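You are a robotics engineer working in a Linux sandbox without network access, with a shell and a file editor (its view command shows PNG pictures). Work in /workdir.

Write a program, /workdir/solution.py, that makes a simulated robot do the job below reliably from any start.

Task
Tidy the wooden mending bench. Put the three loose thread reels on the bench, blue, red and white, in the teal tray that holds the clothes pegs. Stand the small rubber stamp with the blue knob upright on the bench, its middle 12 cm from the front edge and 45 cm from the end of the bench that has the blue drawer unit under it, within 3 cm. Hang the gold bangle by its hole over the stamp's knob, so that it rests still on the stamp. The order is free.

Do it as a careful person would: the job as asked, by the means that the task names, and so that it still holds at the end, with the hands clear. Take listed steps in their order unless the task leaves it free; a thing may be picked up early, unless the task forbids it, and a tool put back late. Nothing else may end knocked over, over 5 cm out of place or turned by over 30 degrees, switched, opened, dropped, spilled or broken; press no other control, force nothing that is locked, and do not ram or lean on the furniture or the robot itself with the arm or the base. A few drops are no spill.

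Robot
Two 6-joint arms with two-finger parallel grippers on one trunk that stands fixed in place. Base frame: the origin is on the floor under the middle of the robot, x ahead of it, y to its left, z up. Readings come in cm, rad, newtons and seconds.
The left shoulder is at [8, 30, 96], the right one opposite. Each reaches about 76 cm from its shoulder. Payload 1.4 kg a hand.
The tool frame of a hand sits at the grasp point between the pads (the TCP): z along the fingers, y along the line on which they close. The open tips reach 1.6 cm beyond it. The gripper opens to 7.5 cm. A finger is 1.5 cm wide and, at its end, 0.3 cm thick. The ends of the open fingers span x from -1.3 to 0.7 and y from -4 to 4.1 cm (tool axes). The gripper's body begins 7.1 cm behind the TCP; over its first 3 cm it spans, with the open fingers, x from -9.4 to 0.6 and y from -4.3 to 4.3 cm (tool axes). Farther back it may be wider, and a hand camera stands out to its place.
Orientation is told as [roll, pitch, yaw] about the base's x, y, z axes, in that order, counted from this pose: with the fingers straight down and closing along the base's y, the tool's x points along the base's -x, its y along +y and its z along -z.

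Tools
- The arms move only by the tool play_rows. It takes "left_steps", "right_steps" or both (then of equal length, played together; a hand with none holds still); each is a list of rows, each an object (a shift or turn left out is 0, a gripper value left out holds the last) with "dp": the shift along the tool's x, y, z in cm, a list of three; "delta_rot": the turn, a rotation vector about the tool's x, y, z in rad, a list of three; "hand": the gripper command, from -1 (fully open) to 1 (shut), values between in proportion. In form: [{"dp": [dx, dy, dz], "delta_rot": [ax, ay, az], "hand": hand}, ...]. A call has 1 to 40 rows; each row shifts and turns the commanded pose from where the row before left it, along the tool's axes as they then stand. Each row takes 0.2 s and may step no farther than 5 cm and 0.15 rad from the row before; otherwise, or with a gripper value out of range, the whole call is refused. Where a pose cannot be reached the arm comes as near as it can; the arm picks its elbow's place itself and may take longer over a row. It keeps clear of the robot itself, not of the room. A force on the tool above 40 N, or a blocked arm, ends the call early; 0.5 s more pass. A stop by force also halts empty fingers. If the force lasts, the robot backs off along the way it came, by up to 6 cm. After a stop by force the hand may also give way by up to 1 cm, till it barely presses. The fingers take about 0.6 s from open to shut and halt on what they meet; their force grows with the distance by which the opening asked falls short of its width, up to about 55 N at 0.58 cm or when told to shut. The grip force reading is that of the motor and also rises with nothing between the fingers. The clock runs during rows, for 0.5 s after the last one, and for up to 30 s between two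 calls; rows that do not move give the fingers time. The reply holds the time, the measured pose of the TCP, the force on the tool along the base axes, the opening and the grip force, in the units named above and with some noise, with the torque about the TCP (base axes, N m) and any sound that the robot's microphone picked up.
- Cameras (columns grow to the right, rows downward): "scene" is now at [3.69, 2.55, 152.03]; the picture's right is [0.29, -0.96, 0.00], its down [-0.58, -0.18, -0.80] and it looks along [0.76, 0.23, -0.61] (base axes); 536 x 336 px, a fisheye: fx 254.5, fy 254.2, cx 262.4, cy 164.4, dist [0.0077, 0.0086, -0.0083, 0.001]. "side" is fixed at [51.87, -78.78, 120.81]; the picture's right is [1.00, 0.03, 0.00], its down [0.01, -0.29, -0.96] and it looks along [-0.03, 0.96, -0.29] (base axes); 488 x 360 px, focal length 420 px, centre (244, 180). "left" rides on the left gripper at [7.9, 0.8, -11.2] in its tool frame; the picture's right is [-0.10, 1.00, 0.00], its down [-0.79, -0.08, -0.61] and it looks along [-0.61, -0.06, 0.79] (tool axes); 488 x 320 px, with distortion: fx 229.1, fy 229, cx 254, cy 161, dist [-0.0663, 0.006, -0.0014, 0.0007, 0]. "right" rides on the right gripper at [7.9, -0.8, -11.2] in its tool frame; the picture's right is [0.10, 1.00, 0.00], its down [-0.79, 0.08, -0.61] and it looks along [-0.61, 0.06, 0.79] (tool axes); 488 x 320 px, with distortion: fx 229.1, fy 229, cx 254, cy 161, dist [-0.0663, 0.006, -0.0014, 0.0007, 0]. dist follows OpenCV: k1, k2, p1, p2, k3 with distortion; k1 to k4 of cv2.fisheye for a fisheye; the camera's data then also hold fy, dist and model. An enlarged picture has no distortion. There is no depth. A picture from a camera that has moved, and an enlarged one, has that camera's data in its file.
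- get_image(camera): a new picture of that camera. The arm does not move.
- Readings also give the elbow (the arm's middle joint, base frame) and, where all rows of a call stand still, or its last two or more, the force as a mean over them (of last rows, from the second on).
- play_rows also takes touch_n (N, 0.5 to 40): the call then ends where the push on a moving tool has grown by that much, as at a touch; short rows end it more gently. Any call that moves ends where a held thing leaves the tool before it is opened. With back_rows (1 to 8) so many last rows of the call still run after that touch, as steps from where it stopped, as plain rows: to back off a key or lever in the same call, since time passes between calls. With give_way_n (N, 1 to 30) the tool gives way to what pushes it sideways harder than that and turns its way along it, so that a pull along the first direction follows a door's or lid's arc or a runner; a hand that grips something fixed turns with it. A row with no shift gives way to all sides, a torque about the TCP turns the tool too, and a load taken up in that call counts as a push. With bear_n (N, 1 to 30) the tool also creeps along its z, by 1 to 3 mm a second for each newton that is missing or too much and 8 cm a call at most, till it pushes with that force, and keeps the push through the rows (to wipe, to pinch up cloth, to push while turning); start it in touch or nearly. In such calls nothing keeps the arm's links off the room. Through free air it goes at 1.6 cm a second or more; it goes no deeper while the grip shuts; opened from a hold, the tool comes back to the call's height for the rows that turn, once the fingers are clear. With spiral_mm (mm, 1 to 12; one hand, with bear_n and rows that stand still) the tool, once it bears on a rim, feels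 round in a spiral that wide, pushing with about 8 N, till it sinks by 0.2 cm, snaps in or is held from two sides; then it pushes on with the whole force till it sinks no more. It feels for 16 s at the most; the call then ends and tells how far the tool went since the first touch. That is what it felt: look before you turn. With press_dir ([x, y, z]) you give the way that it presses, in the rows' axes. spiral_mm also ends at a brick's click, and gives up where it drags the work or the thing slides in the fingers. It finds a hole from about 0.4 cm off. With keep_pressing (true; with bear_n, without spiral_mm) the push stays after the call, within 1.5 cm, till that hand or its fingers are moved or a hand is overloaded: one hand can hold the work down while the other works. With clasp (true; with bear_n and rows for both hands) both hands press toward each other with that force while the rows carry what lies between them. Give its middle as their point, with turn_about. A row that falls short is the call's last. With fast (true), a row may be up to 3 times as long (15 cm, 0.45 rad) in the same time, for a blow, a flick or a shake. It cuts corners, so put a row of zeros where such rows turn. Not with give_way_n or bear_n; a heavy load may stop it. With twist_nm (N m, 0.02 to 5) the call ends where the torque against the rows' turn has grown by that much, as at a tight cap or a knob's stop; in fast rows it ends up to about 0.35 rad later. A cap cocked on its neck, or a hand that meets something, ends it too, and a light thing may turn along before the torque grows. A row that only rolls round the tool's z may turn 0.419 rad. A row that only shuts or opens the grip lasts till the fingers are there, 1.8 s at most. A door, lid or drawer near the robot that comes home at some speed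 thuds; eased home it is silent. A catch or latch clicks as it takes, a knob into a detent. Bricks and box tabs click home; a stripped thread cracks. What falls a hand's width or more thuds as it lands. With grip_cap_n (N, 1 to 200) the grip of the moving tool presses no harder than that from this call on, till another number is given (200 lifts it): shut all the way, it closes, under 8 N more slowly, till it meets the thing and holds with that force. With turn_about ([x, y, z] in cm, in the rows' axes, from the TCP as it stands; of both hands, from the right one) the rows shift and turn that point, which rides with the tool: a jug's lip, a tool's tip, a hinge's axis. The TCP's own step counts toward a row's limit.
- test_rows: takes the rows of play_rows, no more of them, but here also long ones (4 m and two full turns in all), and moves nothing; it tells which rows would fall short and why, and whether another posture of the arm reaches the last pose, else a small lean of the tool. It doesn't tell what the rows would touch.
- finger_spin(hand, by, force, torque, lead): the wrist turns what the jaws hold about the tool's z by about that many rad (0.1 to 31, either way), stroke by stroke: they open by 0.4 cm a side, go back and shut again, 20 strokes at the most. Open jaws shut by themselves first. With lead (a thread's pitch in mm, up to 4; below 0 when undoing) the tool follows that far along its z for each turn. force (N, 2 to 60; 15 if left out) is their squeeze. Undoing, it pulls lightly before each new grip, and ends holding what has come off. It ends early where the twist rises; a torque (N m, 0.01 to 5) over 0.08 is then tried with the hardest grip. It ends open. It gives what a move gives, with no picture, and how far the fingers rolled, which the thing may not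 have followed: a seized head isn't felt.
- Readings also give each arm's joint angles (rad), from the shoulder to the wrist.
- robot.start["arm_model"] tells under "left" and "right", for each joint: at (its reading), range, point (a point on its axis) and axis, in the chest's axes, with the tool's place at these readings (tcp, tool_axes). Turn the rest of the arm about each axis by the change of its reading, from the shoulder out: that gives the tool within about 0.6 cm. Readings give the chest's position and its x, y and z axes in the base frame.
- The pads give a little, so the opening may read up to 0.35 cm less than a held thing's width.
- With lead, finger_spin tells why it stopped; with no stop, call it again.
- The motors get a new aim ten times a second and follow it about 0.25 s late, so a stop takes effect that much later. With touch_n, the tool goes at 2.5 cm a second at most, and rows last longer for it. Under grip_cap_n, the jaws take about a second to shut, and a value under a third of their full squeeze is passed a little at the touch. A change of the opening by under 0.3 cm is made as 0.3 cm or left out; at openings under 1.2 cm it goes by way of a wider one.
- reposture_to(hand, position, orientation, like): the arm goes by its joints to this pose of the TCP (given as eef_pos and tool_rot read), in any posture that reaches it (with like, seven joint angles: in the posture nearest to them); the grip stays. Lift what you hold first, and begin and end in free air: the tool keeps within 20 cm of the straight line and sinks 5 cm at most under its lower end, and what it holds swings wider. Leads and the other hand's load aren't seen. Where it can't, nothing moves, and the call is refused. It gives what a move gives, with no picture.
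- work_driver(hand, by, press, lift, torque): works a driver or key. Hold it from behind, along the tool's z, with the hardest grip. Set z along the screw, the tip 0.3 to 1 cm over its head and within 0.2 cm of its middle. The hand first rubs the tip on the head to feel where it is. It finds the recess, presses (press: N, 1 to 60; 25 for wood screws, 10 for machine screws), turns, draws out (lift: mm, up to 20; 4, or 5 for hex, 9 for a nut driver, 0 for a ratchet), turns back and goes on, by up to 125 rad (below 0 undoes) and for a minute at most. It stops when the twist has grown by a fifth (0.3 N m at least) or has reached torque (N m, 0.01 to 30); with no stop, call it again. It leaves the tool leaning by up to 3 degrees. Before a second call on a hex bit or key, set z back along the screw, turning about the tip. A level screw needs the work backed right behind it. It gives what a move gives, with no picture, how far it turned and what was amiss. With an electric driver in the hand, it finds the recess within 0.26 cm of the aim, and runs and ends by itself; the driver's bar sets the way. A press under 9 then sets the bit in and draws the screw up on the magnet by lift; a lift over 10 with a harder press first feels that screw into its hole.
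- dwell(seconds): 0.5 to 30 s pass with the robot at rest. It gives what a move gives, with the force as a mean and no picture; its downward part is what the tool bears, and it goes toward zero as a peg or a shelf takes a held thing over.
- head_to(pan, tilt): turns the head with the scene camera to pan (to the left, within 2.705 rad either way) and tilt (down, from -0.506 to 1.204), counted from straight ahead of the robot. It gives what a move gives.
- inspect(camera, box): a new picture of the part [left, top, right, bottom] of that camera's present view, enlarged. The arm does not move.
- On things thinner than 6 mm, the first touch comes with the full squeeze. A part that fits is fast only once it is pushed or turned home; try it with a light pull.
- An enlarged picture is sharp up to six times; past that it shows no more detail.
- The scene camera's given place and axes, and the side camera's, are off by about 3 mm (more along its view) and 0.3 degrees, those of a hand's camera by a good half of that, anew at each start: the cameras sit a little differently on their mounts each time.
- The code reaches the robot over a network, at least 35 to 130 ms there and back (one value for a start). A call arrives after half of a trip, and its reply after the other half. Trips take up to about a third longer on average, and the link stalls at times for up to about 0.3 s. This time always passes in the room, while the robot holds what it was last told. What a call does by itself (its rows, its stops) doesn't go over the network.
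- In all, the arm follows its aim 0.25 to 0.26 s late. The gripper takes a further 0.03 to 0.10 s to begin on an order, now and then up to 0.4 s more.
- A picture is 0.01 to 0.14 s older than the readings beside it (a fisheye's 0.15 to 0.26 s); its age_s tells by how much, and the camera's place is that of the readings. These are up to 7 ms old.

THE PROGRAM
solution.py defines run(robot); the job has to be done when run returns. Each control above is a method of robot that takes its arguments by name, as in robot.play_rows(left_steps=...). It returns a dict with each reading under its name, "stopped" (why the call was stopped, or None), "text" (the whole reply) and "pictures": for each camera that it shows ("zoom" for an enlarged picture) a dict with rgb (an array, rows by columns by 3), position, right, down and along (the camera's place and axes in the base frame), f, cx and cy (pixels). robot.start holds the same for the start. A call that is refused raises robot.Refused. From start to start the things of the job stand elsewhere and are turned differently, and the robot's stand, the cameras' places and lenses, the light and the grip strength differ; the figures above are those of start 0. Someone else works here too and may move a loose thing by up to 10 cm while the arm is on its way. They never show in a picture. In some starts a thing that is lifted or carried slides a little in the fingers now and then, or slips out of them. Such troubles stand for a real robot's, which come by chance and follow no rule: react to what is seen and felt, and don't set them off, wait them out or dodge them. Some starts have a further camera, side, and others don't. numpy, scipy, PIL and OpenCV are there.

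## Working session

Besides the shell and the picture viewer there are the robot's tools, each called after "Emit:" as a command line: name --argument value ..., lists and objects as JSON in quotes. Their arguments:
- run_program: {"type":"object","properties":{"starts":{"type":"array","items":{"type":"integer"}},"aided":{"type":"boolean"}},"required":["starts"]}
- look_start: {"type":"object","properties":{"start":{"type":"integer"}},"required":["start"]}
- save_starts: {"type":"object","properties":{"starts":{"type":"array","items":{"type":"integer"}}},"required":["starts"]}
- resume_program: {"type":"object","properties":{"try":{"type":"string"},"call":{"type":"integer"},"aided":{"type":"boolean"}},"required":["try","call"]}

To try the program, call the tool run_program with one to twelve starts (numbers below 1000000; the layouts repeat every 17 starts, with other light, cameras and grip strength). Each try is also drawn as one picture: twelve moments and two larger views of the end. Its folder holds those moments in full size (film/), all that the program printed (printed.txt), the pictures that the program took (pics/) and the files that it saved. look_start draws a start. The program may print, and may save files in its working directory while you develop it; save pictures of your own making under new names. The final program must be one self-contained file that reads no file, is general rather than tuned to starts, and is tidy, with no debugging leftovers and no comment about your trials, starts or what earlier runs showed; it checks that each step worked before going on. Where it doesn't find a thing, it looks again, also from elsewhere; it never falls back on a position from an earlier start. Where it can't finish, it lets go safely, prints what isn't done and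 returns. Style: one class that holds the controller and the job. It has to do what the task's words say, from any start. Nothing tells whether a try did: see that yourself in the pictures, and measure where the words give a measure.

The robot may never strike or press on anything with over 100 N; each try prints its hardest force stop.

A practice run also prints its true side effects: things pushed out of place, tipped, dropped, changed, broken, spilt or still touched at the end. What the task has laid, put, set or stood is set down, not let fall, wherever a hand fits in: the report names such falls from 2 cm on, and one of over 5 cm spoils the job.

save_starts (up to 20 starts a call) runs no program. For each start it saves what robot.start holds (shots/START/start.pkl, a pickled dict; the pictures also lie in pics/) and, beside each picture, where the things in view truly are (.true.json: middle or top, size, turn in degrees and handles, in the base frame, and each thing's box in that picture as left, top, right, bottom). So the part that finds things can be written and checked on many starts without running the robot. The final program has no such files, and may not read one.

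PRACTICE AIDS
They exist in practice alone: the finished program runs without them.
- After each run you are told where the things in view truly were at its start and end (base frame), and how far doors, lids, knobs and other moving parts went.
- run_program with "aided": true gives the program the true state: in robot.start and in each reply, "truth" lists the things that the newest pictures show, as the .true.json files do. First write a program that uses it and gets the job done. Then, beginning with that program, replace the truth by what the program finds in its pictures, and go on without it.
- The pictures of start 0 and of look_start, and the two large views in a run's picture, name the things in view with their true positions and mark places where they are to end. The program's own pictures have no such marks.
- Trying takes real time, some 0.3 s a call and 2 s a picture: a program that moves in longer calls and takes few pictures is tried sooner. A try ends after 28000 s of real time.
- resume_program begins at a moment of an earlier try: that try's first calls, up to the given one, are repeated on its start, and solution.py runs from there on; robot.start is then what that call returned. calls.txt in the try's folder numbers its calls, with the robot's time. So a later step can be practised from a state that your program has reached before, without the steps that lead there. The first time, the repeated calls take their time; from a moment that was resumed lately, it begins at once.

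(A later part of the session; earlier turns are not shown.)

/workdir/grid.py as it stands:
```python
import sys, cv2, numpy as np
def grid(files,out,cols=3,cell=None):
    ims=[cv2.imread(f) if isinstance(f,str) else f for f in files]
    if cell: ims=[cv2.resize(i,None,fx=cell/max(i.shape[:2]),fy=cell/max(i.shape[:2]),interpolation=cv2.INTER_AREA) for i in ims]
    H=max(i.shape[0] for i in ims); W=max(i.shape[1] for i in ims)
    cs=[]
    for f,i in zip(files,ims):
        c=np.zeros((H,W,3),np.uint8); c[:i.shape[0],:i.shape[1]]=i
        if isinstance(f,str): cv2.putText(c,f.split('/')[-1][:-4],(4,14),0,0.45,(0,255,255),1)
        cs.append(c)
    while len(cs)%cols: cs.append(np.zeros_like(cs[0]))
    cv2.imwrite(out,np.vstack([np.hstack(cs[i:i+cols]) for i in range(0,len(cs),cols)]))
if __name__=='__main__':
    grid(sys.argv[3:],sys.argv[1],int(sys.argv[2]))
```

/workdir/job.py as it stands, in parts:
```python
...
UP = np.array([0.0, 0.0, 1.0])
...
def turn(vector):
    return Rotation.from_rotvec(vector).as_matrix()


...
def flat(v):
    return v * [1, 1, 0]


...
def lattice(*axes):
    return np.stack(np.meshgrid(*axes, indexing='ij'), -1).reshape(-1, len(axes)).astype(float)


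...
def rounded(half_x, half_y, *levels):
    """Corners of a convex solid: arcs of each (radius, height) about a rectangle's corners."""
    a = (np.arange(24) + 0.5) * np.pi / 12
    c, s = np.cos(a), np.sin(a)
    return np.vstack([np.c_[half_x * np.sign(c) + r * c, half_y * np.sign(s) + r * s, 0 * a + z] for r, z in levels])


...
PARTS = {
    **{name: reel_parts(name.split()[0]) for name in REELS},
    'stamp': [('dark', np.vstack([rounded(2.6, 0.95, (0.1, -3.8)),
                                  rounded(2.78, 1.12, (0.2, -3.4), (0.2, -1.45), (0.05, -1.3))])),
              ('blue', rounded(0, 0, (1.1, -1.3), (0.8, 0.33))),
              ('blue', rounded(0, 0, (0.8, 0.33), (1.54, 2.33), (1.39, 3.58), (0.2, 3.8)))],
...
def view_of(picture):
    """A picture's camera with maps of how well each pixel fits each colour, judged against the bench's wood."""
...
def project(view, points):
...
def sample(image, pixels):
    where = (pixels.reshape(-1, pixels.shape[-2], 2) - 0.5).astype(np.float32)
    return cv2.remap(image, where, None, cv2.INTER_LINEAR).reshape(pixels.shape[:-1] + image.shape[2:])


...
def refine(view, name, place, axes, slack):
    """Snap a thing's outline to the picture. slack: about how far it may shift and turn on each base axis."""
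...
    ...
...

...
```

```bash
        offsets = steps * max(width * scale, 1.2)
        line = pixels + offsets[:, None, None] * normals
        jump = np.linalg.norm(sample(view.rgb, line + normals) - sample(view.rgb, line - normals), axis=-1)
        jump /= sample(view.rgb, line).mean((0, 2)) + 20
        agree = np.clip(contrast(view, line, normals, colours, max(0.13 * scale, 2)), 0, 1)
        edge = jump / (jump + 0.15) * (0.15 + 0.85 * agree) * sample(view.free, line)
        best = (edge * np.exp(-0.5 * steps[:, None] ** 2)).argmax(0)
        weight, miss = edge[best, np.arange(len(best))], offsets[best] / scale
        motions = [*np.eye(3), *(np.cross(axis, points - place) for axis in np.eye(3))]
        slope = np.stack([((project(view, points + 0.01 * m) - pixels) * normals).sum(1) for m in motions], 1)
        slope *= 100 / scale
        change = np.zeros(6)
        for _ in range(4):
            weighted = slope.T * weight / (1 + ((miss - slope @ change) / (0.5 * width)) ** 2) / 0.08 ** 2
            change = np.linalg.solve(weighted @ slope + np.diag(slack ** -2), weighted @ miss - total / slack ** 2)
        total += change
        place, axes = place + change[:3], turn(change[3:]) @ axes
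    free = sample(view.free, pixels)
    score = (weight * np.exp(-0.5 * (miss / max(0.1, 1.2 / scale)) ** 2)).sum() / max(free.sum(), 0.45 * len(free))
    if name in REELS:
        axis, eye = axes[:, 2], view.position - place
        thread = project(view, place + 1.2 * unit(eye - axis * (eye @ axis)) + span(1, 0.25)[:, None] * axis)
        shown = sample(view.free, thread)
        fill = ((sample(view.maps[name.split()[0]], thread) * shown).sum() + 0.5) / (shown.sum() + 1)
        score *= ramp(fill, 0, 0.4)
    return Record(name=name, place=place, axes=axes, score=score)


def best_fit(view, name, poses, shifts, slack, reach=0.2):
    scans = sorted((scan(view, name, *pose, shifts, reach) for pose in poses), key=lambda found: -found[0])
    return max((refine(view, name, place, axes, slack) for _, place, axes in scans[:5]), key=lambda fit: fit.score)


def bench_edge(view, start, outward, half_length, face):
    """A point and the inward direction of the bench edge near start. face: whether its side face is in view."""
    along, across = np.cross(UP, outward), span(5, 0.1)
    best = None
    for angle in span(0.12, 0.006):
        way = turn(angle * UP)
        pixels = project(view, start + across[:, None, None] * (way @ outward)
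                         + span(half_length, 0.5)[:, None] * (way @ along))
        light = sample(view.light, pixels)
        top = (sample(view.maps['wood'], pixels) * ramp(light, -0.7, -0.3)).mean(1)
        drop = top[:-6] - top[6:]
        if best is None or drop.max() > best[0]:
            best = drop.max(), drop.argmax() + 3, way, np.median(light, 1)
    drop, k, way, light = best
    if drop < 0.3 or k < 30:
        raise Setback('an edge of the bench is not in sight')
    if face:
        k -= 26 - np.abs(light[k - 28:k - 12] - light[k - 24:k - 8]).argmax()
    return start + across[k] * (way @ outward), -way @ outward


class BenchJob:
    def __init__(self, robot):
        self.robot, self.reading = robot, robot.start
        self.aim = {hand: self.read_pose(hand) for hand in SIDE}
        self.error = {hand: (np.zeros(3), np.eye(3)) for hand in SIDE}      # true tool pose in the one that is read
        self.sighted = set()
        self.held = {}                                                      # hand: thing, posed in the tool frame
        self.things = {}
        self.tries = dict.fromkeys(SOLIDS, 0)
        self.head = self.scene = self.front = self.inward = self.goal = self.peg_spots = None

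    # ------------------------------------------------------------------ arms

    def read_pose(self, hand, reading=None):
        reading = reading or self.reading
        axes = Rotation.from_euler('xyz', reading[hand + '_tool_rot']).as_matrix() @ np.diag([-1.0, 1, -1])
        return np.array(reading[hand + '_eef_pos'], float), axes

    def pose(self, hand):
        (place, axes), (shift, twist) = self.read_pose(hand), self.error[hand]
        return place + axes @ shift, axes @ twist

    def as_read(self, hand, place, axes):
        shift, twist = self.error[hand]
        return place - axes @ twist.T @ shift, axes @ twist.T

    def opening(self, hand):
        return self.reading[hand + '_grip_width']

    @staticmethod
    def bearing(hand, place):
        return heading(place - [6, 30 * SIDE[hand], 0])

    def reachable(self, hand, poses):
        """For each pose, whether the arm gets there with its elbow bent and no joint at a limit."""
        model = self.robot.start['arm_model'][hand]
        used = np.any(model['axis'], axis=1)
        zero, limits, points, spins = (np.array(model[key], float)[used] for key in ('at', 'range', 'point', 'axis'))
        spins = unit(spins)
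        places, axes = map(np.array, zip(*(self.as_read(hand, *pose) for pose in poses)))
        chest = np.array(self.reading['chest axes'], float)
        places = (places - self.reading['chest position']) @ chest.T
        wanted = Rotation.from_matrix(chest @ axes @ np.array(model['tool_axes']))
        joints = np.tile([0, 0.5, 1.5, 0.5, 1.57, 0], (len(places), 1))
        joints[:, 0] = spins[0, 2] * heading((places - points[0]).T)
        for _ in range(25):
            spin, shift, lines = Rotation.identity(len(places)), 0, []
            for i in range(6):
                lines.append((spin.apply(spins[i]), spin.apply(points[i]) + shift))
                spin = spin * Rotation.from_rotvec(np.outer(joints[:, i] - zero[i], spins[i]))
                shift = lines[-1][1] - spin.apply(points[i])
            tip = spin.apply(model['tcp']) + shift
            miss = np.c_[places - tip, 20 * (wanted * spin.inv()).as_rotvec()]
            slope = np.stack([np.c_[np.cross(way, tip - point), 20 * way] for way, point in lines], 1)
            step = np.linalg.solve(slope @ slope.transpose(0, 2, 1) + 2 * np.eye(6), slope @ miss[..., None])[..., 0]
            joints = np.clip(joints + np.clip(step, -0.4, 0.4), limits[:, 0] + 0.08, limits[:, 1] - 0.08)
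        return (np.linalg.norm(miss, axis=1) < 0.15) & (joints[:, 2] > 0.66) & (joints[:, 2] < 2.6)

    @staticmethod
    def between(start, end, step):
        """Evenly spaced poses that lead from start to end."""
        shift, spin = end[0] - start[0], turn_of(start[1].T @ end[1])
        count = int(max(1, np.ceil(np.linalg.norm(shift) / step), np.ceil(np.linalg.norm(spin) / 0.09)))
        return [(start[0] + shift * i / count, start[1] @ turn(spin * i / count)) for i in range(1, count + 1)]

    def play(self, hand, aims, step):
        """Lead the commanded pose through these aims."""
        poses = [self.aim[hand]]
        for aim in aims:
            poses += self.between(poses[-1], aim, step)
        poses.append(poses[-1])
        for first in range(0, len(poses) - 1, 40):
            part = poses[first:first + 41]
            rows = [{'dp': (a[1].T @ (b[0] - a[0])).tolist(), 'delta_rot': turn_of(a[1].T @ b[1]).tolist()}
                    for a, b in zip(part, part[1:])]
            self.reading = self.robot.play_rows(**{hand + '_steps': rows})
            self.aim[hand] = part[-1]
            if self.reading['stopped']:
                self.aim[hand] = self.read_pose(hand)
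                raise Setback(self.reading['stopped'])
        if hand in self.held and self.opening(hand) < 0.4:
            raise Setback(f'the {self.held[hand].name} has left the hand')

    def move(self, hand, place, axes, tolerance=0.3, step=1.5, corrections=3):
        """A short straight move that makes up for the lag of the soft joints. Tells whether it got there."""
        place, axes = self.as_read(hand, place, axes)
        for _ in range(1 + corrections):
            now, now_axes = self.read_pose(hand)
            lag = self.aim[hand][0] - now
            if np.abs(place - now).max() < tolerance and np.linalg.norm(turn_of(axes.T @ self.aim[hand][1])) < 0.02:
                return True
            if np.linalg.norm(lag) > 2.0 and lag @ (place - now) > 0:
                return False
            self.play(hand, [(place + lag * (lag * (place - now) >= 0), axes)], step)
        return np.abs(place - self.read_pose(hand)[0]).max() < max(2 * tolerance, 0.5)

    def set_opening(self, hand, opening, force=20):
        rows = [{'hand': 1 - opening / 3.75}]
        self.reading = self.robot.play_rows(**{hand + '_steps': rows}, grip_cap_n=force)

    def clearance(self, poses, points, but=()):
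        """The least gap between these tool-frame points and the things on the bench, for each pose."""
        places, axes = map(np.array, zip(*poses))
        cloud = points @ axes.transpose(0, 2, 1) + places[:, None]
        gaps = [distance_to(thing, cloud).min(1) for name, thing in self.things.items() if name not in but]
        return np.min(gaps + [cloud[..., 2].min(1) - BENCH + 1.5], 0)

    def travel(self, hand, place, axes):
        """Go to a pose by the lowest of a few routes that is within reach and clears the things."""
        start, load = self.pose(hand), self.held.get(hand)
        points = hand_points(self.opening(hand))
        if load:
            points = np.vstack([points, thing_points(load.name) @ load.axes.T + load.place])
        but = [load.name] if load else []
        enough = min(2.0, self.clearance([start, (place, axes)], points, but).min() - 0.1)
        best = None
        for height in np.arange(BENCH + 4 if load else TRAVEL_HEIGHT, TRAVEL_HEIGHT + 7, 1.5):
            for back in (0, 4, 9):
                route = [(p + UP * max(height - p[2], 0) - back * turn(self.bearing(hand, p) * UP)[:, 0], r)
                         for p, r in (start, (place, axes))] + [(place, axes)]
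                poses = [pose for a, b in zip([start] + route, route) for pose in self.between(a, b, 1.5)]
                gap = self.clearance(poses, points, but).min()
                if (best is None or gap > best[0]) and self.reachable(hand, route[:2]).all():
                    best = gap, route
                if best and best[0] >= enough:
                    return self.play(hand, [self.as_read(hand, *pose) for pose in best[1]], 2.5 if load else 3.5)
        if best is None or best[0] < min(0.3, enough):
            raise Setback('no free way for the hand')
        return self.play(hand, [self.as_read(hand, *pose) for pose in best[1]], 2.0)

    def park(self, hand):
        """Take the hand up and out of the scene camera's view of the things."""
        spot = np.array([25.0, 44 * SIDE[hand], BENCH + 19]), tool_axes(0.5 * SIDE[hand], 0.3)
        place, axes = self.pose(hand)
        if np.linalg.norm(place - spot[0]) > 5:
            way = turn(self.bearing(hand, place) * UP)[:, 0]
            spare = np.clip(apart(place, np.array([6, 30 * SIDE[hand], 0])) - 48, 0, 6)
            above = place + UP * max(TRAVEL_HEIGHT + 1 - place[2], 0) - spare * way
            self.play(hand, [self.as_read(hand, above, axes), self.as_read(hand, *spot)], 3.5)

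    # ------------------------------------------------------------------ scene camera

    def zoom(self, name, camera, points):
        """An enlarged view that takes in these points."""
        pixels = project(camera, points)
        half = np.maximum(np.ptp(pixels, axis=0) / 2, 45)
        middle = (pixels.min(0) + pixels.max(0)) / 2
        half = np.minimum(half, camera.size / 2)
        middle = np.clip(middle, half, camera.size - half)
        box = [int(edge) for edge in (*(middle - half), *(middle + half))]
        return view_of(self.robot.inspect(camera=name, box=box)['pictures']['zoom'])

    def turn_head(self, pan, tilt):
        self.reading = self.robot.head_to(pan=pan, tilt=tilt)
        self.reading = self.robot.dwell(seconds=0.5)
        self.head = view_of(self.robot.get_image(camera='scene')['pictures']['scene'])

    def scene_view(self, points):
        view = self.zoom('scene', self.head, points)
        ball = 5.5 * unit(lattice([-1, 0, 1], [-1, 0, 1], [-1, 0, 1]))
        for hand in SIDE:
            place, axes = self.pose(hand)
            for side in (1, -1):
                hide(view, finger_points(self.opening(hand) - 0.6, side) * [1, 1.15, 1] @ axes.T + place)
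            hide(view, lattice([-9.5, 3], [-4.5, 4.5], [-7, -19]) @ axes.T + place)
            hide(view, lattice([0, 10.5], [-2.5, 2.5], [-10, -14]) @ axes.T + place)
            hide(view, np.vstack([place - 19 * axes[:, 2] + ball, self.reading[hand + '_elbow'] + ball]))
        return view

    def measure_bench(self):
        """Find the front edge and the end that has the blue drawer unit under it, and from them the stamp's place."""
        xs, ys = np.arange(20, 80, 0.5), np.arange(-130, 130, 0.5)
        pixels = project(self.head, lattice(xs, ys, [BENCH]).reshape(len(xs), len(ys), 3))
        wood = (sample(self.head.maps['wood'], pixels) > 0.5) & (sample(self.head.light, pixels) > -0.45)
        wood = cv2.morphologyEx(wood.astype(np.uint8), cv2.MORPH_OPEN, np.ones((7, 7), np.uint8))
        count, labels, stats, _ = cv2.connectedComponentsWithStats(wood)
        if count < 2:
            raise Setback('the bench is not in sight')
        top = labels == 1 + stats[1:, cv2.CC_STAT_AREA].argmax()
        row = np.argmax(top.sum(1) > 0.5 * top.sum(1).max())
        ends = ys[np.flatnonzero(top[row:].sum(0) > 20)[[0, -1]]]
        drawers = (sample(self.head.maps['blue'], pixels)[:row] > 0.5).sum(0) * (ys > ends[0]) * (ys < ends[1])
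        if drawers.sum() < 50:
            raise Setback('the drawer unit is not in sight')
        side = 1 if np.average(ys, weights=drawers) > ends.mean() else -1
        corner = np.array([xs[row], ends[int(side > 0)], BENCH])
        view = self.scene_view(corner + lattice([-6, 32], [8 * side, -75 * side], [0]))
        self.front, self.inward = bench_edge(view, corner + [0, -40 * side, 0], -np.eye(3)[0], 28, True)
        along = side * np.cross(UP, self.inward)
        end, _ = bench_edge(view, corner + 14 * self.inward, along, 10, False)
        self.goal = self.front + FROM_FRONT * self.inward + ((end - self.front) @ along - FROM_END) * along

    def bench_points(self, depths, sides):
        """Points of the bench top, by depth from its front edge and by distance to the left of the stamp's place."""
        grid = lattice(depths, sides)
        return self.goal + np.outer(grid[:, 0] - FROM_FRONT, self.inward) + np.outer(grid[:, 1], np.cross(UP, self.inward))

    def search(self, view, name, lying):
        """The best fit of a thing anywhere on the working part of the bench."""
        if name == 'tray':
            yaws, step = np.arange(0, np.pi, np.pi / 24), 1.0
        elif lying:
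            yaws, step = np.arange(0, 2 * np.pi if name == 'stamp' else np.pi, np.pi / 10), 0.4
        else:
            yaws, step = np.arange(0, np.pi, np.pi / 8) if name == 'stamp' else [0], 0.4
        attitudes = [turn(yaw * UP) @ turn([np.pi / 2 * lying, 0, 0]) for yaw in yaws]
        poses = [(tile + half_height(name, axes) * UP, axes) for axes in attitudes
                 for tile in self.bench_points(np.arange(3, 36, 8), np.arange(-44, 37, 8))]
        fit = best_fit(view, name, poses, lattice(span(4, step), span(4, step), [0]), [2, 2, 1e-3, 1e-3, 1e-3, 0.2],
                       0.7 * step)
        return self.track(view, fit)

    @staticmethod
    def track(view, thing):
        """The best fit of a thing near its last known pose."""
        yaws = {'tray': span(0.06, 0.03), 'stamp': span(0.25, 0.25)}.get(thing.name, [0])
        poses = [(thing.place, turn(yaw * UP) @ thing.axes) for yaw in yaws]
        return best_fit(view, thing.name, poses, lattice(span(1.5, 0.25), span(1.5, 0.25), [0]),
                        [2, 2, 1e-3, 1e-3, 1e-3, 0.15])

    def survey(self):
        """Update what the scene camera shows of the things; returns the names of those that it has found."""
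        view = self.scene = self.scene_view(self.bench_points([-2, 34], [-48, 36]))
        found = set()
        for name in ('tray', 'stamp', 'bangle') + REELS:
            known = self.things.get(name)
            if any(load.name == name for load in self.held.values()):
                continue
            fit = known and self.track(view, known)
            if not fit or fit.score < FOUND:
                if known and sample(view.free, project(view, outline(view, name, known.place, known.axes)[0])).mean() < 0.6:
                    continue
                for lying in (False, True) if name in REELS + ('stamp',) else (False,):
                    fit = self.search(view, name, lying)
                    if fit.score >= FOUND:
                        break
            if fit.score >= FOUND:
                self.things[name] = fit
                found.add(name)
        return found

    def survey_fully(self):
        """Survey with the arms out of the way, from several head poses if something is missing."""
        for hand in SIDE:
            self.park(hand)
        found = set()
        for pan, tilt in ((0, 0.9), (0.3, 0.75), (-0.3, 1.0), (0, 0.9)):
            self.turn_head(pan, tilt)
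            try:
                if self.goal is None:
                    self.measure_bench()
            except Setback as setback:
                print(setback)
                continue
            found |= self.survey()
            if len(found) == len(SOLIDS):
                break
        return found

    def find_peg_spots(self):
        """Places in the tray's frame where the pegs bear a standing reel, with how far it is from toppling there."""
        tray = self.things['tray']
        view = self.scene_view(thing_points('tray') @ tray.axes.T + tray.place)
        xs, ys = span(9, 0.15), span(5.4, 0.15)
        grid = lattice(xs, ys, [0]).reshape(len(xs), len(ys), 3)
        level = flat(grid @ tray.axes.T + tray.place)
        pegs = np.minimum(*(1 - sample(view.maps['teal'], project(view, level + height * UP))
                            for height in (PEG_TOP, PEG_TOP - 0.8))) > 0.5
        margin = np.full(pegs.shape, np.inf)
        foot = lattice(span(1.2, 0.15), span(1.2, 0.15))
        for angle in np.arange(12) * np.pi / 6:
            out = np.where(np.hypot(*foot.T) < 1.25, foot @ [np.cos(angle), np.sin(angle)], -9).reshape(17, 17)
            reach = np.full(pegs.shape, -1.0)
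            for limit in np.arange(0, 1.2, 0.1):
                reach[cv2.dilate(pegs.astype(np.uint8), (out >= limit).astype(np.uint8), borderValue=0) > 0] = limit
            margin = np.minimum(margin, reach)
        margin = cv2.GaussianBlur(margin, (0, 0), 2.5)
        inside = (np.abs(grid[..., 0]) < 6.4) & (np.abs(grid[..., 1]) < 3.7)
        inside[1::2] = inside[:, 1::2] = False
        self.peg_spots = grid[inside], margin[inside]

    # ------------------------------------------------------------------ hand cameras

    def hand_view(self, hand, points):
        """An enlarged view from the hand, placed by what is known of the hand's error, with the fingers hidden."""
        camera = camera_of(self.robot.start['pictures'][hand])
        place, axes = self.pose(hand)

        def carry(view, old_place, old_axes):
            spin = axes @ old_axes.T
            view.position, view.axes = place + spin @ (view.position - old_place), spin @ view.axes

        carry(camera, *self.read_pose(hand, self.robot.start))
        view = self.zoom(hand, camera, points)
        carry(view, *self.read_pose(hand))
        for side in (1, -1):
            hide(view, finger_points(self.opening(hand), side) @ axes.T + place)
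        view.free *= 1 - cv2.dilate(view.maps['teal'], np.ones((5, 5)))
        return view

    @staticmethod
    def surroundings(thing, margin):
        points = thing_points(thing.name) @ thing.axes.T
        return thing.place + points + margin * unit(points)

    @staticmethod
    def fit_near(view, thing, margin, spins=((0, 0, 0),)):
        ray = unit(thing.place - view.position)
        across = unit(np.cross(ray, UP))
        shifts = lattice(span(margin, 0.2), span(margin, 0.2), span(0.7 * margin, 1.0))
        poses = [(thing.place, turn(spin) @ thing.axes) for spin in spins]
        return best_fit(view, thing.name, poses, shifts @ [across, np.cross(ray, across), ray], [2] * 3 + [0.07] * 3)

    def sight(self, hand, thing, margin, view=None):
        """Look at a resting thing from the hand, and correct the hand's pose so that the thing is where it is known to be."""
        view = view or self.hand_view(hand, self.surroundings(thing, margin + 0.7))
        seen = self.fit_near(view, thing, margin)
        if seen.score < FOUND - 0.05 or np.linalg.norm(seen.place - thing.place) > 1.3 * margin:
            raise Setback(f'the {thing.name} is not where it was')
        place, axes = self.pose(hand)
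        lever = seen.place - (place - 18 * axes[:, 2])          # the error is mostly a turn at the wrist
        slope = np.vstack([np.cross(np.eye(3), lever).T / 0.7, np.cross(np.eye(3), seen.axes[:, 2]).T / 0.025,
                           np.eye(3) / (0.025 if hand in self.sighted else 0.07)])
        miss = np.r_[(thing.place - seen.place) / 0.7, (thing.axes[:, 2] - seen.axes[:, 2]) / 0.025, 0, 0, 0]
        spin = turn(np.linalg.lstsq(slope, miss, rcond=None)[0])
        read_place, read_axes = self.read_pose(hand)
        self.error[hand] = (read_axes.T @ (thing.place + spin @ (place - seen.place) - read_place),
                            read_axes.T @ spin @ axes)
        self.sighted.add(hand)

    def load_in_room(self, hand):
        (place, axes), load = self.pose(hand), self.held[hand]
        return Record(name=load.name, place=place + axes @ load.place, axes=axes @ load.axes)

    def check_load(self, hand, view=None):
        """See how the held thing sits in the fingers now."""
        load, (place, axes) = self.load_in_room(hand), self.pose(hand)
        view = view or self.hand_view(hand, self.surroundings(load, 2.0))
        seen = self.fit_near(view, load, 1.4, [angle * axes[:, 1] for angle in span(0.4, 0.2)])
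        if seen.score >= FOUND - 0.1:
            self.held[hand].place, self.held[hand].axes = axes.T @ (seen.place - place), axes.T @ seen.axes

    # ------------------------------------------------------------------ planning

    def grips(self, hand, thing):
        """Ways to take a thing, as records of cost, tool pose, opening and the width to expect."""
        bearing = self.bearing(hand, thing.place)
        for swing, pitch in lattice(span(1.0, 0.2), np.arange(0.35, 0.9, 0.1)):
            cost = abs(swing) + 2 * abs(pitch - 0.5)
            if thing.name == 'bangle':
                for side in (1, -1):
                    axes = tool_axes(bearing + swing, pitch, -0.25 * side)
                    tube = thing.place + side * RING_RADIUS * unit(flat(axes[:, 1]))
                    place = tube - axes @ [0.3, 0, 1.3]
                    tips = np.vstack([finger_points(1.0, 1), finger_points(1.0, -1)]) @ axes.T + place
                    place += (BENCH - 0.05 - tips[:, 2].min()) * unit(-axes[:, 2]) / -axes[2, 2]
                    yield Record(cost=cost + 0.3 * (side != SIDE[hand]), place=place, axes=axes, opening=2.6, width=0.9)
            elif upright(thing):
                axes = tool_axes(bearing + swing, pitch)
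                rise, width = (2.1, 3.05) if thing.name == 'stamp' else (1.0, 2.55)
                yield Record(cost=cost, place=thing.place + rise * UP + axes @ [0.25, 0, 0], axes=axes,
                             opening=width + 2.2, width=width)

    @staticmethod
    def approach(thing, place, axes):
        """The poses from which a hand looks before it goes to this one: from well back, and from just above."""
        back = -unit(flat(axes[:, 2]))
        top = thing.place[2] + half_height(thing.name, thing.axes)
        far = flat(place + 11 * back) + UP * max(TRAVEL_HEIGHT, top + 4)
        near = flat(place + 1.5 * back) + UP * (top + 3.0)
        return (far, axes), (near, axes)

    def drops(self, hand, load, axes, spots):
        """The best tool pose in which to set a load down at one of the spots, or None."""
        along = (axes @ load.axes)[:, 2]
        rest = np.sign(along[2]) * UP if abs(along[2]) > 0.75 else unit(flat(along))
        axes = turn(turn_between(along, rest)) @ axes
        height = half_height(load.name, axes @ load.axes)
        points = hand_points(load.opening)
        options = []
        for spot in spots:
            for swing in span(1.0, 0.2):
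                turned = turn((self.bearing(hand, spot.place) + swing - heading(-axes[:, 0])) * UP) @ axes
                place = spot.place + height * UP - turned @ load.place
                poses = [(place + rise * UP, turned) for rise in (0, 1.5, 3, spot.rise)]
                gap = self.clearance(poses, points, (load.name, *spot.but)).min()
                cost = spot.cost + abs(swing) + 4 * max(1.3 - gap, 0) + spot.turn_cost(turned, turned @ load.axes)
                if gap > 0.2:
                    options.append(Record(cost=cost, place=place, axes=turned, spot=spot))
        options = sorted(options, key=lambda option: option.cost)[:40]
        if options:
            fine = self.reachable(hand, [(o.place + rise * UP, o.axes) for o in options for rise in (0, o.spot.rise + 1)])
            return next((o for o, ok in zip(options, fine.reshape(-1, 2).all(1)) if ok), None)
        return None

    def plan(self, thing, spots):
        """The cheapest hand and grip that can take a thing to one of the spots, or None."""
        options = []
        for hand in SIDE:
            grips = list(self.grips(hand, thing))
            if not grips:
                continue
            fine = self.reachable(hand, [pose for grip in grips for pose in (
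                (grip.place, grip.axes), (grip.place + 4.5 * UP, grip.axes), *self.approach(thing, grip.place, grip.axes))])
            for grip in (grip for grip, ok in zip(grips, fine.reshape(-1, 4).all(1)) if ok):
                _, near = self.approach(thing, grip.place, grip.axes)
                path = self.between(near, (grip.place, grip.axes), 1.0) + [near]
                gap = self.clearance(path, hand_points(grip.opening), [thing.name]).min()
                eye = near[0] + grip.axes @ [7.9, 0, -11.2]
                sightline = [(eye + share * (thing.place - eye), grip.axes) for share in np.linspace(0.2, 0.9, 10)]
                hidden = max(1.2 - self.clearance(sightline, np.zeros((1, 3)), [thing.name]).min(), 0)
                grip.cost += 4 * max(1.3 - gap, 0) + hidden + apart(thing.place, np.array([6, 30 * SIDE[hand], 0])) / 30
                grip.hand = hand
                if gap > 0.2:
                    options.append(grip)
        best, failed = None, set()
        for grip in sorted(options, key=lambda grip: grip.cost):
            kind = grip.hand, *np.round(grip.axes[2], 2)
            if best and grip.cost > best.total - 0.3:
                break
            if kind not in failed:
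                drop = self.drops(grip.hand, self.as_load(thing, grip, grip.place, grip.axes), grip.axes, spots)
                if drop is None:
                    failed.add(kind)
                elif best is None or grip.cost + drop.cost < best.total:
                    best, grip.total = grip, grip.cost + drop.cost
        return best

    @staticmethod
    def as_load(thing, grip, place, axes):
        return Record(name=thing.name, place=axes.T @ (thing.place - place), axes=axes.T @ thing.axes, width=grip.width,
                      opening=grip.width + (1.0 if thing.name == 'bangle' else 1.6))

    @staticmethod
    def spot(place, rise, cost=0.0, but=(), turn_cost=lambda tool, thing: 0):
        """A place of support, how high above it a load arrives, and what makes one way of setting it down better."""
        return Record(place=place, rise=rise, cost=cost, but=but, turn_cost=turn_cost)

    def tray_spots(self, name):
        tray, (local, margin) = self.things['tray'], self.peg_spots
        places = flat(local @ tray.axes.T + tray.place) + PEG_TOP * UP
        costs = 8 * (1 - margin) - 0.1 * (places - tray.place) @ self.inward
        for other in REELS:
            if other != name and other in self.things and self.in_tray(other):
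                costs += 4 * np.maximum(4.2 - apart(places, self.things[other].place), 0) ** 2
        spots = []
        for _ in range(3):
            k = costs.argmin()
            spots.append(self.spot(places[k], 4.6, costs[k] - (spots[0].cost if spots else costs[k])))
            costs = np.where(apart(places, places[k]) < 2.5, np.inf, costs)
        return spots

    def stamp_spots(self, _):
        """The block should lie across the way a hand comes in, so that the bangle is held over one of its ends."""
        across = self.bearing('left' if self.goal[1] > 0 else 'right', self.goal) + np.pi / 2
        return [self.spot(self.goal, 2.2, turn_cost=lambda tool, thing: 1.5 * max(
            abs(wrap(heading(thing[:, 0]) - across, np.pi)) - 0.3, 0))]

    def knob_spots(self, _):
        stamp = self.things['stamp']
        return [self.spot(flat(stamp.place) + BLOCK_TOP * UP, 6.6, but=('stamp',), turn_cost=lambda tool, thing: 2 * max(
            abs(wrap(heading(tool[:, 1]) - heading(stamp.axes[:, 0]), np.pi)) - 0.25, 0))]

    def bare_spots(self, name):
        """Bare wood that both arms reach, away from the other things and from the stamp's place."""
        places = self.bench_points(np.arange(6, 20, 2), np.arange(-18, 19, 2))
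        around = places[:, None] + lattice(span(4, 1), span(4, 1), [0])
        pixels = project(self.scene, around)
        bare = (sample(self.scene.maps['wood'], pixels) * sample(self.scene.free, pixels)).mean(1) > 0.95
        for other, thing in self.things.items():
            bare &= (distance_to(thing, places + UP) > 5.5) | (other == name)
        bare &= (apart(places, self.goal) > 9.5) | (name != 'bangle')
        places = sorted(places[bare], key=lambda place: np.hypot(place[0] - 35, place[1]))[:6]
        return [self.spot(place, 2.2, 0.2 * k) for k, place in enumerate(places)]

    # ------------------------------------------------------------------ handling

    def pick(self, thing, grip):
        hand = grip.hand
        self.park('left' if hand == 'right' else 'right')
        far, near = self.approach(thing, grip.place, grip.axes)
        self.travel(hand, *far)
        self.set_opening(hand, grip.opening)
        if thing.name not in self.survey() and thing.name not in self.survey_fully():
            raise Setback(f'the {thing.name} is not in sight')
        if apart(self.things[thing.name].place, thing.place) > 0.6 or apart(self.pose(hand)[0], far[0]) > 5:
            raise Setback(f'the {thing.name} is not where it was')
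        self.sight(hand, thing, 3.0 if hand in self.sighted else 4.0)
        self.travel(hand, *near)
        self.sight(hand, thing, 1.6)
        self.move(hand, *near, tolerance=0.4)
        if not self.move(hand, grip.place + 0.9 * UP, grip.axes, tolerance=0.25):
            raise Setback(f'the hand is blocked on its way to the {thing.name}')
        self.sight(hand, thing, 1.0)
        self.move(hand, grip.place, grip.axes, tolerance=0.15, step=0.5, corrections=2)
        self.set_opening(hand, 0)
        if abs(self.opening(hand) - grip.width) > 0.45:
            self.set_opening(hand, grip.opening)
            raise Setback(f'the fingers have missed the {thing.name}')
        place, axes = self.pose(hand)
        self.held[hand] = self.as_load(thing, grip, place, axes)
        self.move(hand, place + 2.2 * UP, grip.axes, tolerance=0.6, corrections=1)
        self.check_load(hand)

    def drop_pose(self, hand, spots):
        drop = self.drops(hand, self.held[hand], self.pose(hand)[1], spots)
        if drop is None:
            raise Setback(f'no way to set the {self.held[hand].name} down')
        return drop

    def put(self, hand, find_spots):
        name = self.held[hand].name
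        for _ in range(3):
            drop = self.drop_pose(hand, find_spots(name))
            self.travel(hand, drop.place + drop.spot.rise * UP, drop.axes)
            before = {other: thing.place for other, thing in self.things.items()}
            self.survey()
            if all(apart(self.things[other].place, place) < 0.8 for other, place in before.items()):
                break
        else:
            raise Setback('things keep moving')
        for rise in (drop.spot.rise, 1.5):
            if drop.spot.but:
                self.line_up(hand, self.things[drop.spot.but[0]])
            else:
                self.check_load(hand)
            drop = self.drop_pose(hand, [drop.spot])
            self.move(hand, drop.place + rise * UP, drop.axes, tolerance=0.25)
        if drop.spot.but:
            self.line_up(hand, self.things[drop.spot.but[0]])
            drop = self.drop_pose(hand, [drop.spot])
        self.move(hand, drop.place + 0.7 * UP, drop.axes, tolerance=0.15, step=0.7)
        self.move(hand, drop.place - 0.1 * UP, drop.axes, tolerance=0.15, step=0.4, corrections=1)
        if self.pose(hand)[0][2] > drop.place[2] + 1.0:
            raise Setback(f'the {name} does not get down')
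        self.release(hand)

    def line_up(self, hand, base):
        """See a load and the thing it goes onto in one picture."""
        load = self.load_in_room(hand)
        view = self.hand_view(hand, np.vstack([self.surroundings(load, 1.0), self.surroundings(base, 1.5)]))
        self.check_load(hand, view)
        self.sight(hand, base, 1.6, view)

    def release(self, hand):
        """Open the fingers a little and draw them off upward."""
        thing, load = self.load_in_room(hand), self.held.pop(hand)
        along = thing.axes[:, 2]
        rest = np.sign(along[2]) * UP if upright(thing) else unit(flat(along))
        thing.axes = turn(turn_between(along, rest)) @ thing.axes
        self.things[thing.name] = thing
        self.set_opening(hand, load.opening)
        place, axes = self.pose(hand)
        aside = 1.2 * unit(flat(place - thing.place)) * (thing.name == 'bangle')
        self.move(hand, place + 1.8 * UP, axes, tolerance=0.5, step=0.6, corrections=1)
        self.move(hand, place + 5 * UP + aside, axes, tolerance=1.0, corrections=0)

    def transfer(self, name, find_spots):
        thing = self.things[name]
        grip = self.plan(thing, find_spots(name))
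        if grip is None:
            find_spots = self.bare_spots            # hand it on by way of the bench
            grip = self.plan(thing, find_spots(name))
        if grip is None:
            raise Setback(f'no way to take the {name}')
        self.pick(thing, grip)
        self.put(grip.hand, find_spots)

    # ------------------------------------------------------------------ the job

    def in_tray(self, name):
        tray = self.things['tray']
        return (np.abs((self.things[name].place - tray.place) @ tray.axes)[:2] < [9, 5.6]).all()

    def stamp_stands(self):
        stamp = self.things['stamp']
        return upright(stamp) and apart(stamp.place, self.goal) < 1.8

    def bangle_hangs(self):
        bangle, stamp = self.things['bangle'], self.things['stamp']
        return upright(stamp) and apart(bangle.place, stamp.place) < 1.5 and bangle.place[2] > BLOCK_TOP

    def open_steps(self):
        """What is left to do, as (thing, its spots), the most pressing first."""
        known = self.things.keys()
        reels = [name for name in REELS if {name, 'tray'} <= known and not self.in_tray(name)]
        steps = [(name, self.tray_spots) for name in sorted(reels, key=lambda name: self.things[name].place[0])]
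        if 'stamp' in known and not self.stamp_stands():
            if 'bangle' in known and apart(self.things['bangle'].place, self.goal) < 8:
                steps.append(('bangle', self.bare_spots))
            else:
                steps.append(('stamp', self.stamp_spots))
        elif {'stamp', 'bangle'} <= known and not self.bangle_hangs():
            steps.append(('bangle', self.knob_spots))
        return steps

    def run(self):
        self.survey_fully()
        self.find_peg_spots()
        checked = False
        while True:
            steps = [step for step in self.open_steps() if self.tries[step[0]] < TRIES]
            if not steps and checked:
                break
            checked = not steps
            try:
                if steps:
                    self.tries[steps[0][0]] += 1
                    self.transfer(*steps[0])
                else:
                    self.survey_fully()
            except Setback as setback:
                print('setback:', setback)
                for hand in list(self.held):
                    self.release(hand)
                self.survey_fully()
        print('left:', [step[0] for step in self.open_steps()])


def run(robot):
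    BenchJob(robot).run()
E
cat > t3.py <<'E'
import pickle,time,sys
from job import *
import job
from t1 import grid
np.set_printoptions(precision=2,suppress=True,linewidth=200)
class Fake:
    def __init__(s,k,L): s.start=pickle.load(open(f'shots/{k}/start.pkl','rb')); s.next=None
    def inspect(s,**k): return {'pictures':{'zoom':s.next}}
out=[]
for k in (1,2,4,5,6,9):
    L=pickle.load(open(f'runs/008_start{k}/log.pkl','rb')); r=Fake(k,L); J=BenchJob(r); J.reading=L[0]['read']; T=L[0]['truth']
    J.head=view_of(L[0]['pic']); r.next=L[2]['pic']; t0=time.time(); J.measure_bench()
    tr=np.array([t for t in T if 'tray' in t['name']][0]['top']); print(k,'goal err',J.goal-tr-[0,27,-.4],J.inward,'%.1fs'%(time.time()-t0))
    r.next=L[1]['pic']; t0=time.time(); f=J.survey(); print('  survey %.1fs'%(time.time()-t0))
    C=np.array([t.get('centre') or t.get('top') for t in T if any(n in t['name'] for n in('reel','stamp','bangle','tray'))])
    print('  ',[(n[:5],round(float(t.score),2),(t.place-C[apart(C,t.place).argmin()])[:2].round(2).tolist()) for n,t in J.things.items()], np.degrees(heading(J.things['stamp'].axes[:,0])).round(),[t['yaw'] for t in T if 'stamp' in t['name']],np.degrees(heading(J.things['tray'].axes[:,0])).round(1))
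    r.next=L[6]['pic']; J.find_peg_spots(); print('   spots',[(s.place-J.things['tray'].place)[:2].round(1).tolist()+[round(float(s.cost),1)] for s in J.tray_spots('x')],J.peg_spots[1].max().round(2))
    v=view_of(L[6]['pic']); im=L[6]['pic']['rgb'][:,:,::-1].copy(); tray=J.things['tray']
    for u in project(v,outline(v,'tray',tray.place,tray.axes)[0]): cv2.circle(im,tuple(u.astype(int)),1,(0,0,255),-1)
    for u,m in zip(project(v,flat(J.peg_spots[0]@tray.axes.T+tray.place)+PEG_TOP*UP),J.peg_spots[1]):
        if m>.55: cv2.circle(im,tuple(u.astype(int)),1,(255,255,255) if m>.75 else (0,0,0),-1)
    out.append(im[110:430])
    for n,fs in [(n,J.tray_spots) for n in REELS]+[('stamp',J.stamp_spots)]:
        t0=time.time(); g=J.plan(J.things[n],fs(n))
        print('   plan',n,g and (g.hand,round(g.total,1),'pitch',np.arccos(-g.axes[2,2]).round(2),'swing',(heading(-g.axes[:,0])-J.bearing(g.hand,g.place)).round(1)),'%.1fs'%(time.time()-t0))
grid(out,'v/a.png',3)
E
python t3.py 2>&1 | sed 's/np.float64//g'
```

```text
1 goal err [ 1.74 -0.27 -0.  ] [ 1.   -0.01  0.  ] 0.1s
  survey 2.7s
   [('tray', 0.52, [0.9, -0.24]), ('stamp', 0.74, [0.75, -0.32]), ('bangl', 0.73, [0.77, -0.26]), ('blue ', 0.62, [0.73, -0.4]), ('red r', 0.57, [0.6, -0.33]), ('white', 0.65, [0.7, -0.27])] 13.0 [-167.0] 90.3
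   spots [[3.3, 6.3, 0.0], [-0.3, -2.4, 3.0], [3.3, -2.4, 3.1]] 0.66
   plan blue reel ('right', (6.4), 'pitch', (0.35), 'swing', (0.0)) 1.1s
   plan red reel ('right', (6.2), 'pitch', (0.35), 'swing', (-0.0)) 1.8s
   plan white reel ('right', (6.1), 'pitch', (0.35), 'swing', (0.0)) 2.0s
   plan stamp ('left', (2.9), 'pitch', (0.65), 'swing', (0.0)) 0.2s
2 goal err [ 1.05 -0.47 -0.  ] [ 1.   -0.01  0.  ] 0.1s
  survey 2.6s
   [('tray', 0.51, [0.17, 0.02]), ('stamp', 0.62, [-0.3, -0.15]), ('bangl', 0.65, [-0.11, -0.23]), ('blue ', 0.58, [-0.11, -0.15]), ('red r', 0.5, [0.0, -0.12]), ('white', 0.63, [-0.06, -0.14])] 120.0 [-57.0] 90.6
   spots [[3.2, 6.3, 0.0], [3.3, -2.4, 3.2], [-0.3, -2.4, 3.3]] 0.64
   plan blue reel ('right', (7.2), 'pitch', (0.55), 'swing', (0.0)) 0.8s
   plan red reel ('right', (6.1), 'pitch', (0.35), 'swing', (0.0)) 1.9s
   plan white reel ('right', (6.9), 'pitch', (0.35), 'swing', (1.0)) 1.2s
   plan stamp ('right', (2.0), 'pitch', (0.55), 'swing', (0.0)) 0.2s
4 goal err [-0.53  0.22 -0.  ] [ 1.   -0.01  0.  ] 0.1s
  survey 2.9s
   [('tray', 0.42, [0.09, 0.2]), ('stamp', 0.6, [-0.35, 0.4]), ('bangl', 0.67, [-0.21, 0.41]), ('blue ', 0.56, [-0.19, 0.31]), ('red r', 0.51, [-0.24, 0.4]), ('white', 0.64, [-0.23, 0.32])] 55.0 [-127.0] 90.6
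   spots [[3.2, 6.3, 0.0], [-0.3, -2.1, 3.2], [3.0, -2.4, 3.5]] 0.6
   plan blue reel ('right', (6.6), 'pitch', (0.35), 'swing', (0.4)) 2.0s
   plan red reel ('right', (7.1), 'pitch', (0.55), 'swing', (0.0)) 1.4s
   plan white reel ('right', (6.1), 'pitch', (0.35), 'swing', (0.0)) 2.0s
   plan stamp ('left', (1.9), 'pitch', (0.55), 'swing', (0.0)) 0.2s
5 goal err [-0.6 -0.4 -0. ] [1. 0. 0.] 0.1s
  survey 2.7s
   [('tray', 0.47, [-0.32, 0.19]), ('stamp', 0.62, [-0.72, 0.07]), ('bangl', 0.72, [-0.57, -0.03]), ('blue ', 0.57, [-0.47, 0.07]), ('red r', 0.56, [-0.47, 0.04]), ('white', 0.7, [-0.5, 0.09])] 51.0 [-131.0] 90.5
   spots [[3.2, 6.3, 0.0], [3.3, -2.4, 3.2], [-0.3, -2.1, 3.3]] 0.6
   plan blue reel ('right', (6.4), 'pitch', (0.35), 'swing', (0.0)) 1.8s
   plan red reel ('right', (7.6), 'pitch', (0.65), 'swing', (0.0)) 0.7s
   plan white reel ('right', (5.9), 'pitch', (0.35), 'swing', (-0.0)) 1.9s
   plan stamp ('left', (2.2), 'pitch', (0.65), 'swing', (0.0)) 0.2s
6 goal err [-0.2 -1.1 -0. ] [1. 0. 0.] 0.1s
  survey 2.7s
   [('tray', 0.43, [0.38, -0.29]), ('stamp', 0.7, [0.0, -0.58]), ('bangl', 0.69, [0.16, -0.63]), ('blue ', 0.6, [0.13, -0.62]), ('red r', 0.49, [0.18, -0.5]), ('white', 0.67, [0.15, -0.56])] 0.0 [179.0] 90.2
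   spots [[3.3, 6.3, 0.0], [-0.3, -2.7, 3.2], [-0.3, 6.3, 3.3]] 0.66
   plan blue reel ('right', (8.2), 'pitch', (0.65), 'swing', (0.2)) 0.5s
   plan red reel ('right', (7.1), 'pitch', (0.55), 'swing', (0.0)) 1.7s
   plan white reel ('right', (6.3), 'pitch', (0.45), 'swing', (0.0)) 2.4s
   plan stamp ('left', (3.0), 'pitch', (0.55), 'swing', (0.0)) 0.3s
9 goal err [ 0.4  0.  -0. ] [1. 0. 0.] 0.0s
  survey 2.6s
   [('tray', 0.42, [0.87, 0.35]), ('stamp', 0.67, [0.34, 0.23]), ('bangl', 0.61, [0.39, 0.18]), ('blue ', 0.6, [0.64, 0.2]), ('red r', 0.51, [0.55, 0.23]), ('white', 0.66, [0.59, 0.23])] 120.0 [-59.0] 89.6
   spots [[3.3, 6.3, 0.0], [3.3, -2.4, 3.1], [-0.3, -2.7, 3.2]] 0.64
   plan blue reel ('right', (8.4), 'pitch', (0.65), 'swing', (0.0)) 0.5s
   plan red reel ('right', (6.3), 'pitch', (0.35), 'swing', (0.0)) 1.9s
   plan white reel ('right', (7.0), 'pitch', (0.55), 'swing', (0.0)) 1.4s
   plan stamp ('left', (2.8), 'pitch', (0.65), 'swing', (0.2)) 0.2s
```

View /workdir/v/a.png

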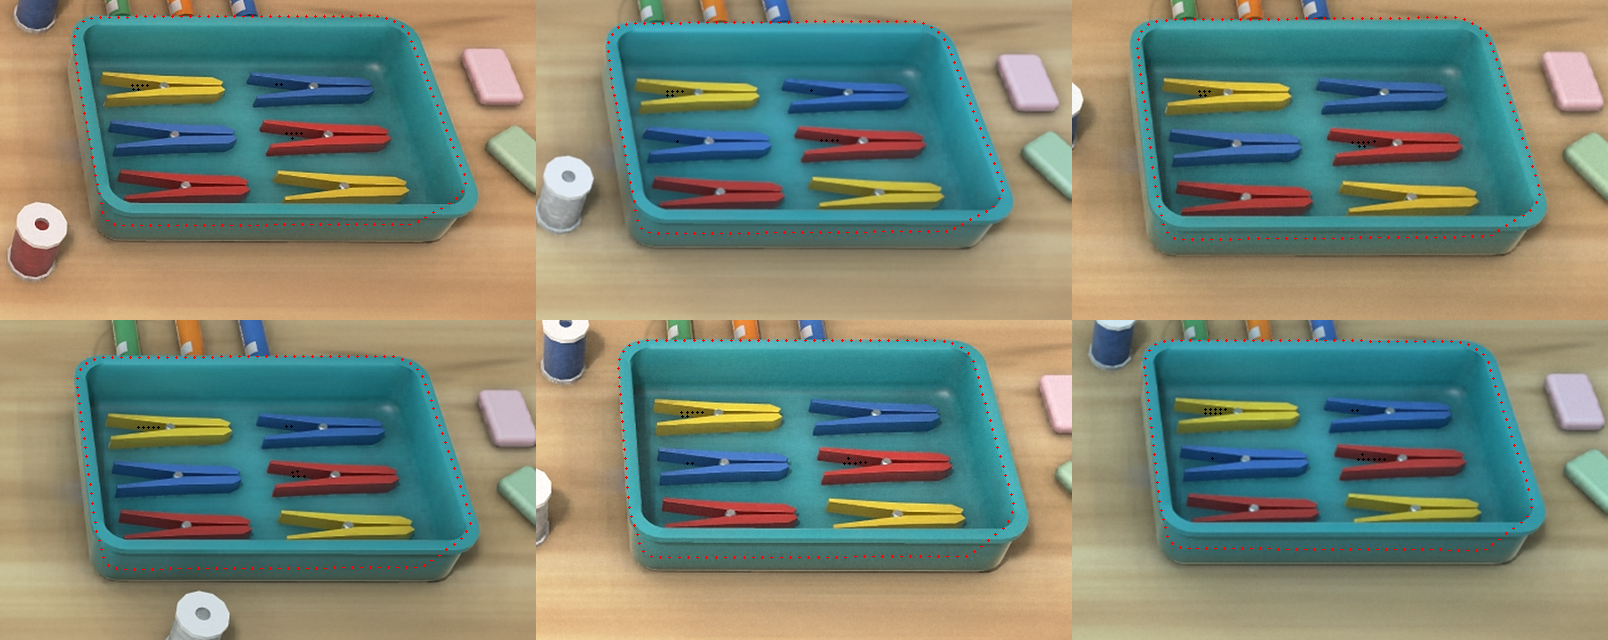

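```bash
cd /workdir && cat > t4.py <<'E'
import pickle,time,sys
from job import *
import job
np.set_printoptions(precision=2,suppress=True,linewidth=200)
D=[]
for k in (1,2,4,5,6,9):
    L=pickle.load(open(f'runs/008_start{k}/log.pkl','rb')); T=L[0]['truth']
    tr=np.array([t for t in T if 'tray' in t['name']][0]['top'])
    v=view_of(L[1]['pic']); b=[t for t in T if 'bangle' in t['name']][0]
    f=BenchJob.track(v,Record(name='bangle',place=np.array(b['centre']),axes=np.eye(3))); bias=f.place-b['centre']
    D.append((view_of(L[6]['pic']),Record(name='tray',place=flat(tr+bias)+88*UP,axes=turn(np.pi/2*UP))))
    e=view_of(L[2]['pic']); p,w=bench_edge(e,tr+[-13,35,-.4],-np.eye(3)[0],28,False); print(k,'bottom edge',(p-tr-bias)[0]+12,w,e.position)
def setshape(s):
    hx,hy,r,ins,lip,top,ins2=s
    PARTS['tray']=[('teal',rounded(hx-r,hy-r,(r-ins,-2),(r-ins2,top-lip))),('teal',rounded(hx-r,hy-r,(r,top-lip),(r,top)))]
def ev(): return np.mean([refine(v,'tray',t.place,t.axes,[.3,.3,1e-3,1e-3,1e-3,.02]).score for v,t in D])
s=np.array([10.3,6.8,1.8,.5,.4,2,.4])
for h in(.25,.15,.1,.06):
    for j in (0,1,2,3,4,6):
        y=[]
        for d in(-h,0,h): z=s.copy(); z[j]+=d; setshape(z); y.append(ev())
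        s[j]+=(np.argmax(y)-1)*h
    setshape(s); print(s,ev())
print([(refine(v,'tray',t.place,t.axes,[2,2,1e-3,1e-3,1e-3,.1]).place-t.place)[:2] for v,t in D])
E
python t4.py
```

```text
1 bottom edge -1.5740575991365233 [ 1.   -0.01  0.  ] [  2.96  -0.01 150.01]
2 bottom edge -1.3838672462572639 [ 1.   -0.01  0.  ] [  2.94   0.   149.99]
4 bottom edge -1.4951457601190299 [ 1.   -0.01  0.  ] [  2.93   0.   149.98]
5 bottom edge -1.631015993912186 [1. 0. 0.] [  2.95   0.01 149.99]
6 bottom edge -1.8522948505556016 [ 1.   -0.01  0.  ] [  2.93   0.01 149.98]
9 bottom edge -1.8063657440116145 [1. 0. 0.] [  2.94   0.   149.99]
[10.3   6.8   1.8   0.75  0.15  2.    0.15] 0.4810870229251572
[10.3   6.8   1.65  0.9   0.3   2.    0.  ] 0.5075561096575796
[10.3   6.7   1.55  1.    0.4   2.    0.  ] 0.52536331766916
[10.3   6.7   1.55  1.    0.4   2.    0.  ] 0.52536331766916
[array([-0.1 , -0.17]), array([0.03, 0.12]), array([ 0.02, -0.1 ]), array([0.11, 0.12]), array([0.08, 0.04]), array([ 0.27, -0.03])]
```

```bash
cd /workdir && cat > t5.py <<'E'
exec(open('t4.py').read().split('def setshape')[0])
from grid import grid
out=[]
for v,t in D[:1]+D[2:3]:
  for z in (90,86):
    xs,ys=np.arange(10,-10,-.04),np.arange(14,-14,-.04)
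    im=sample(v.rgb,project(v,flat(t.place)+lattice(xs,ys,[z]).reshape(len(xs),len(ys),3)))[...,::-1].astype(np.uint8).copy()
    for x in(-7,-6,6,7): cv2.line(im,(200,int((10-x)*25)),(500,int((10-x)*25)),(0,0,255))
    for y in(-11,-10,-9,9,10,11): cv2.line(im,(int((14-y)*25),200),(int((14-y)*25),450),(0,0,255))
    out.append(im)
grid(out[:2],'v/a.png',2)
E
python t5.py >/dev/null
```

```text
(no output)
```

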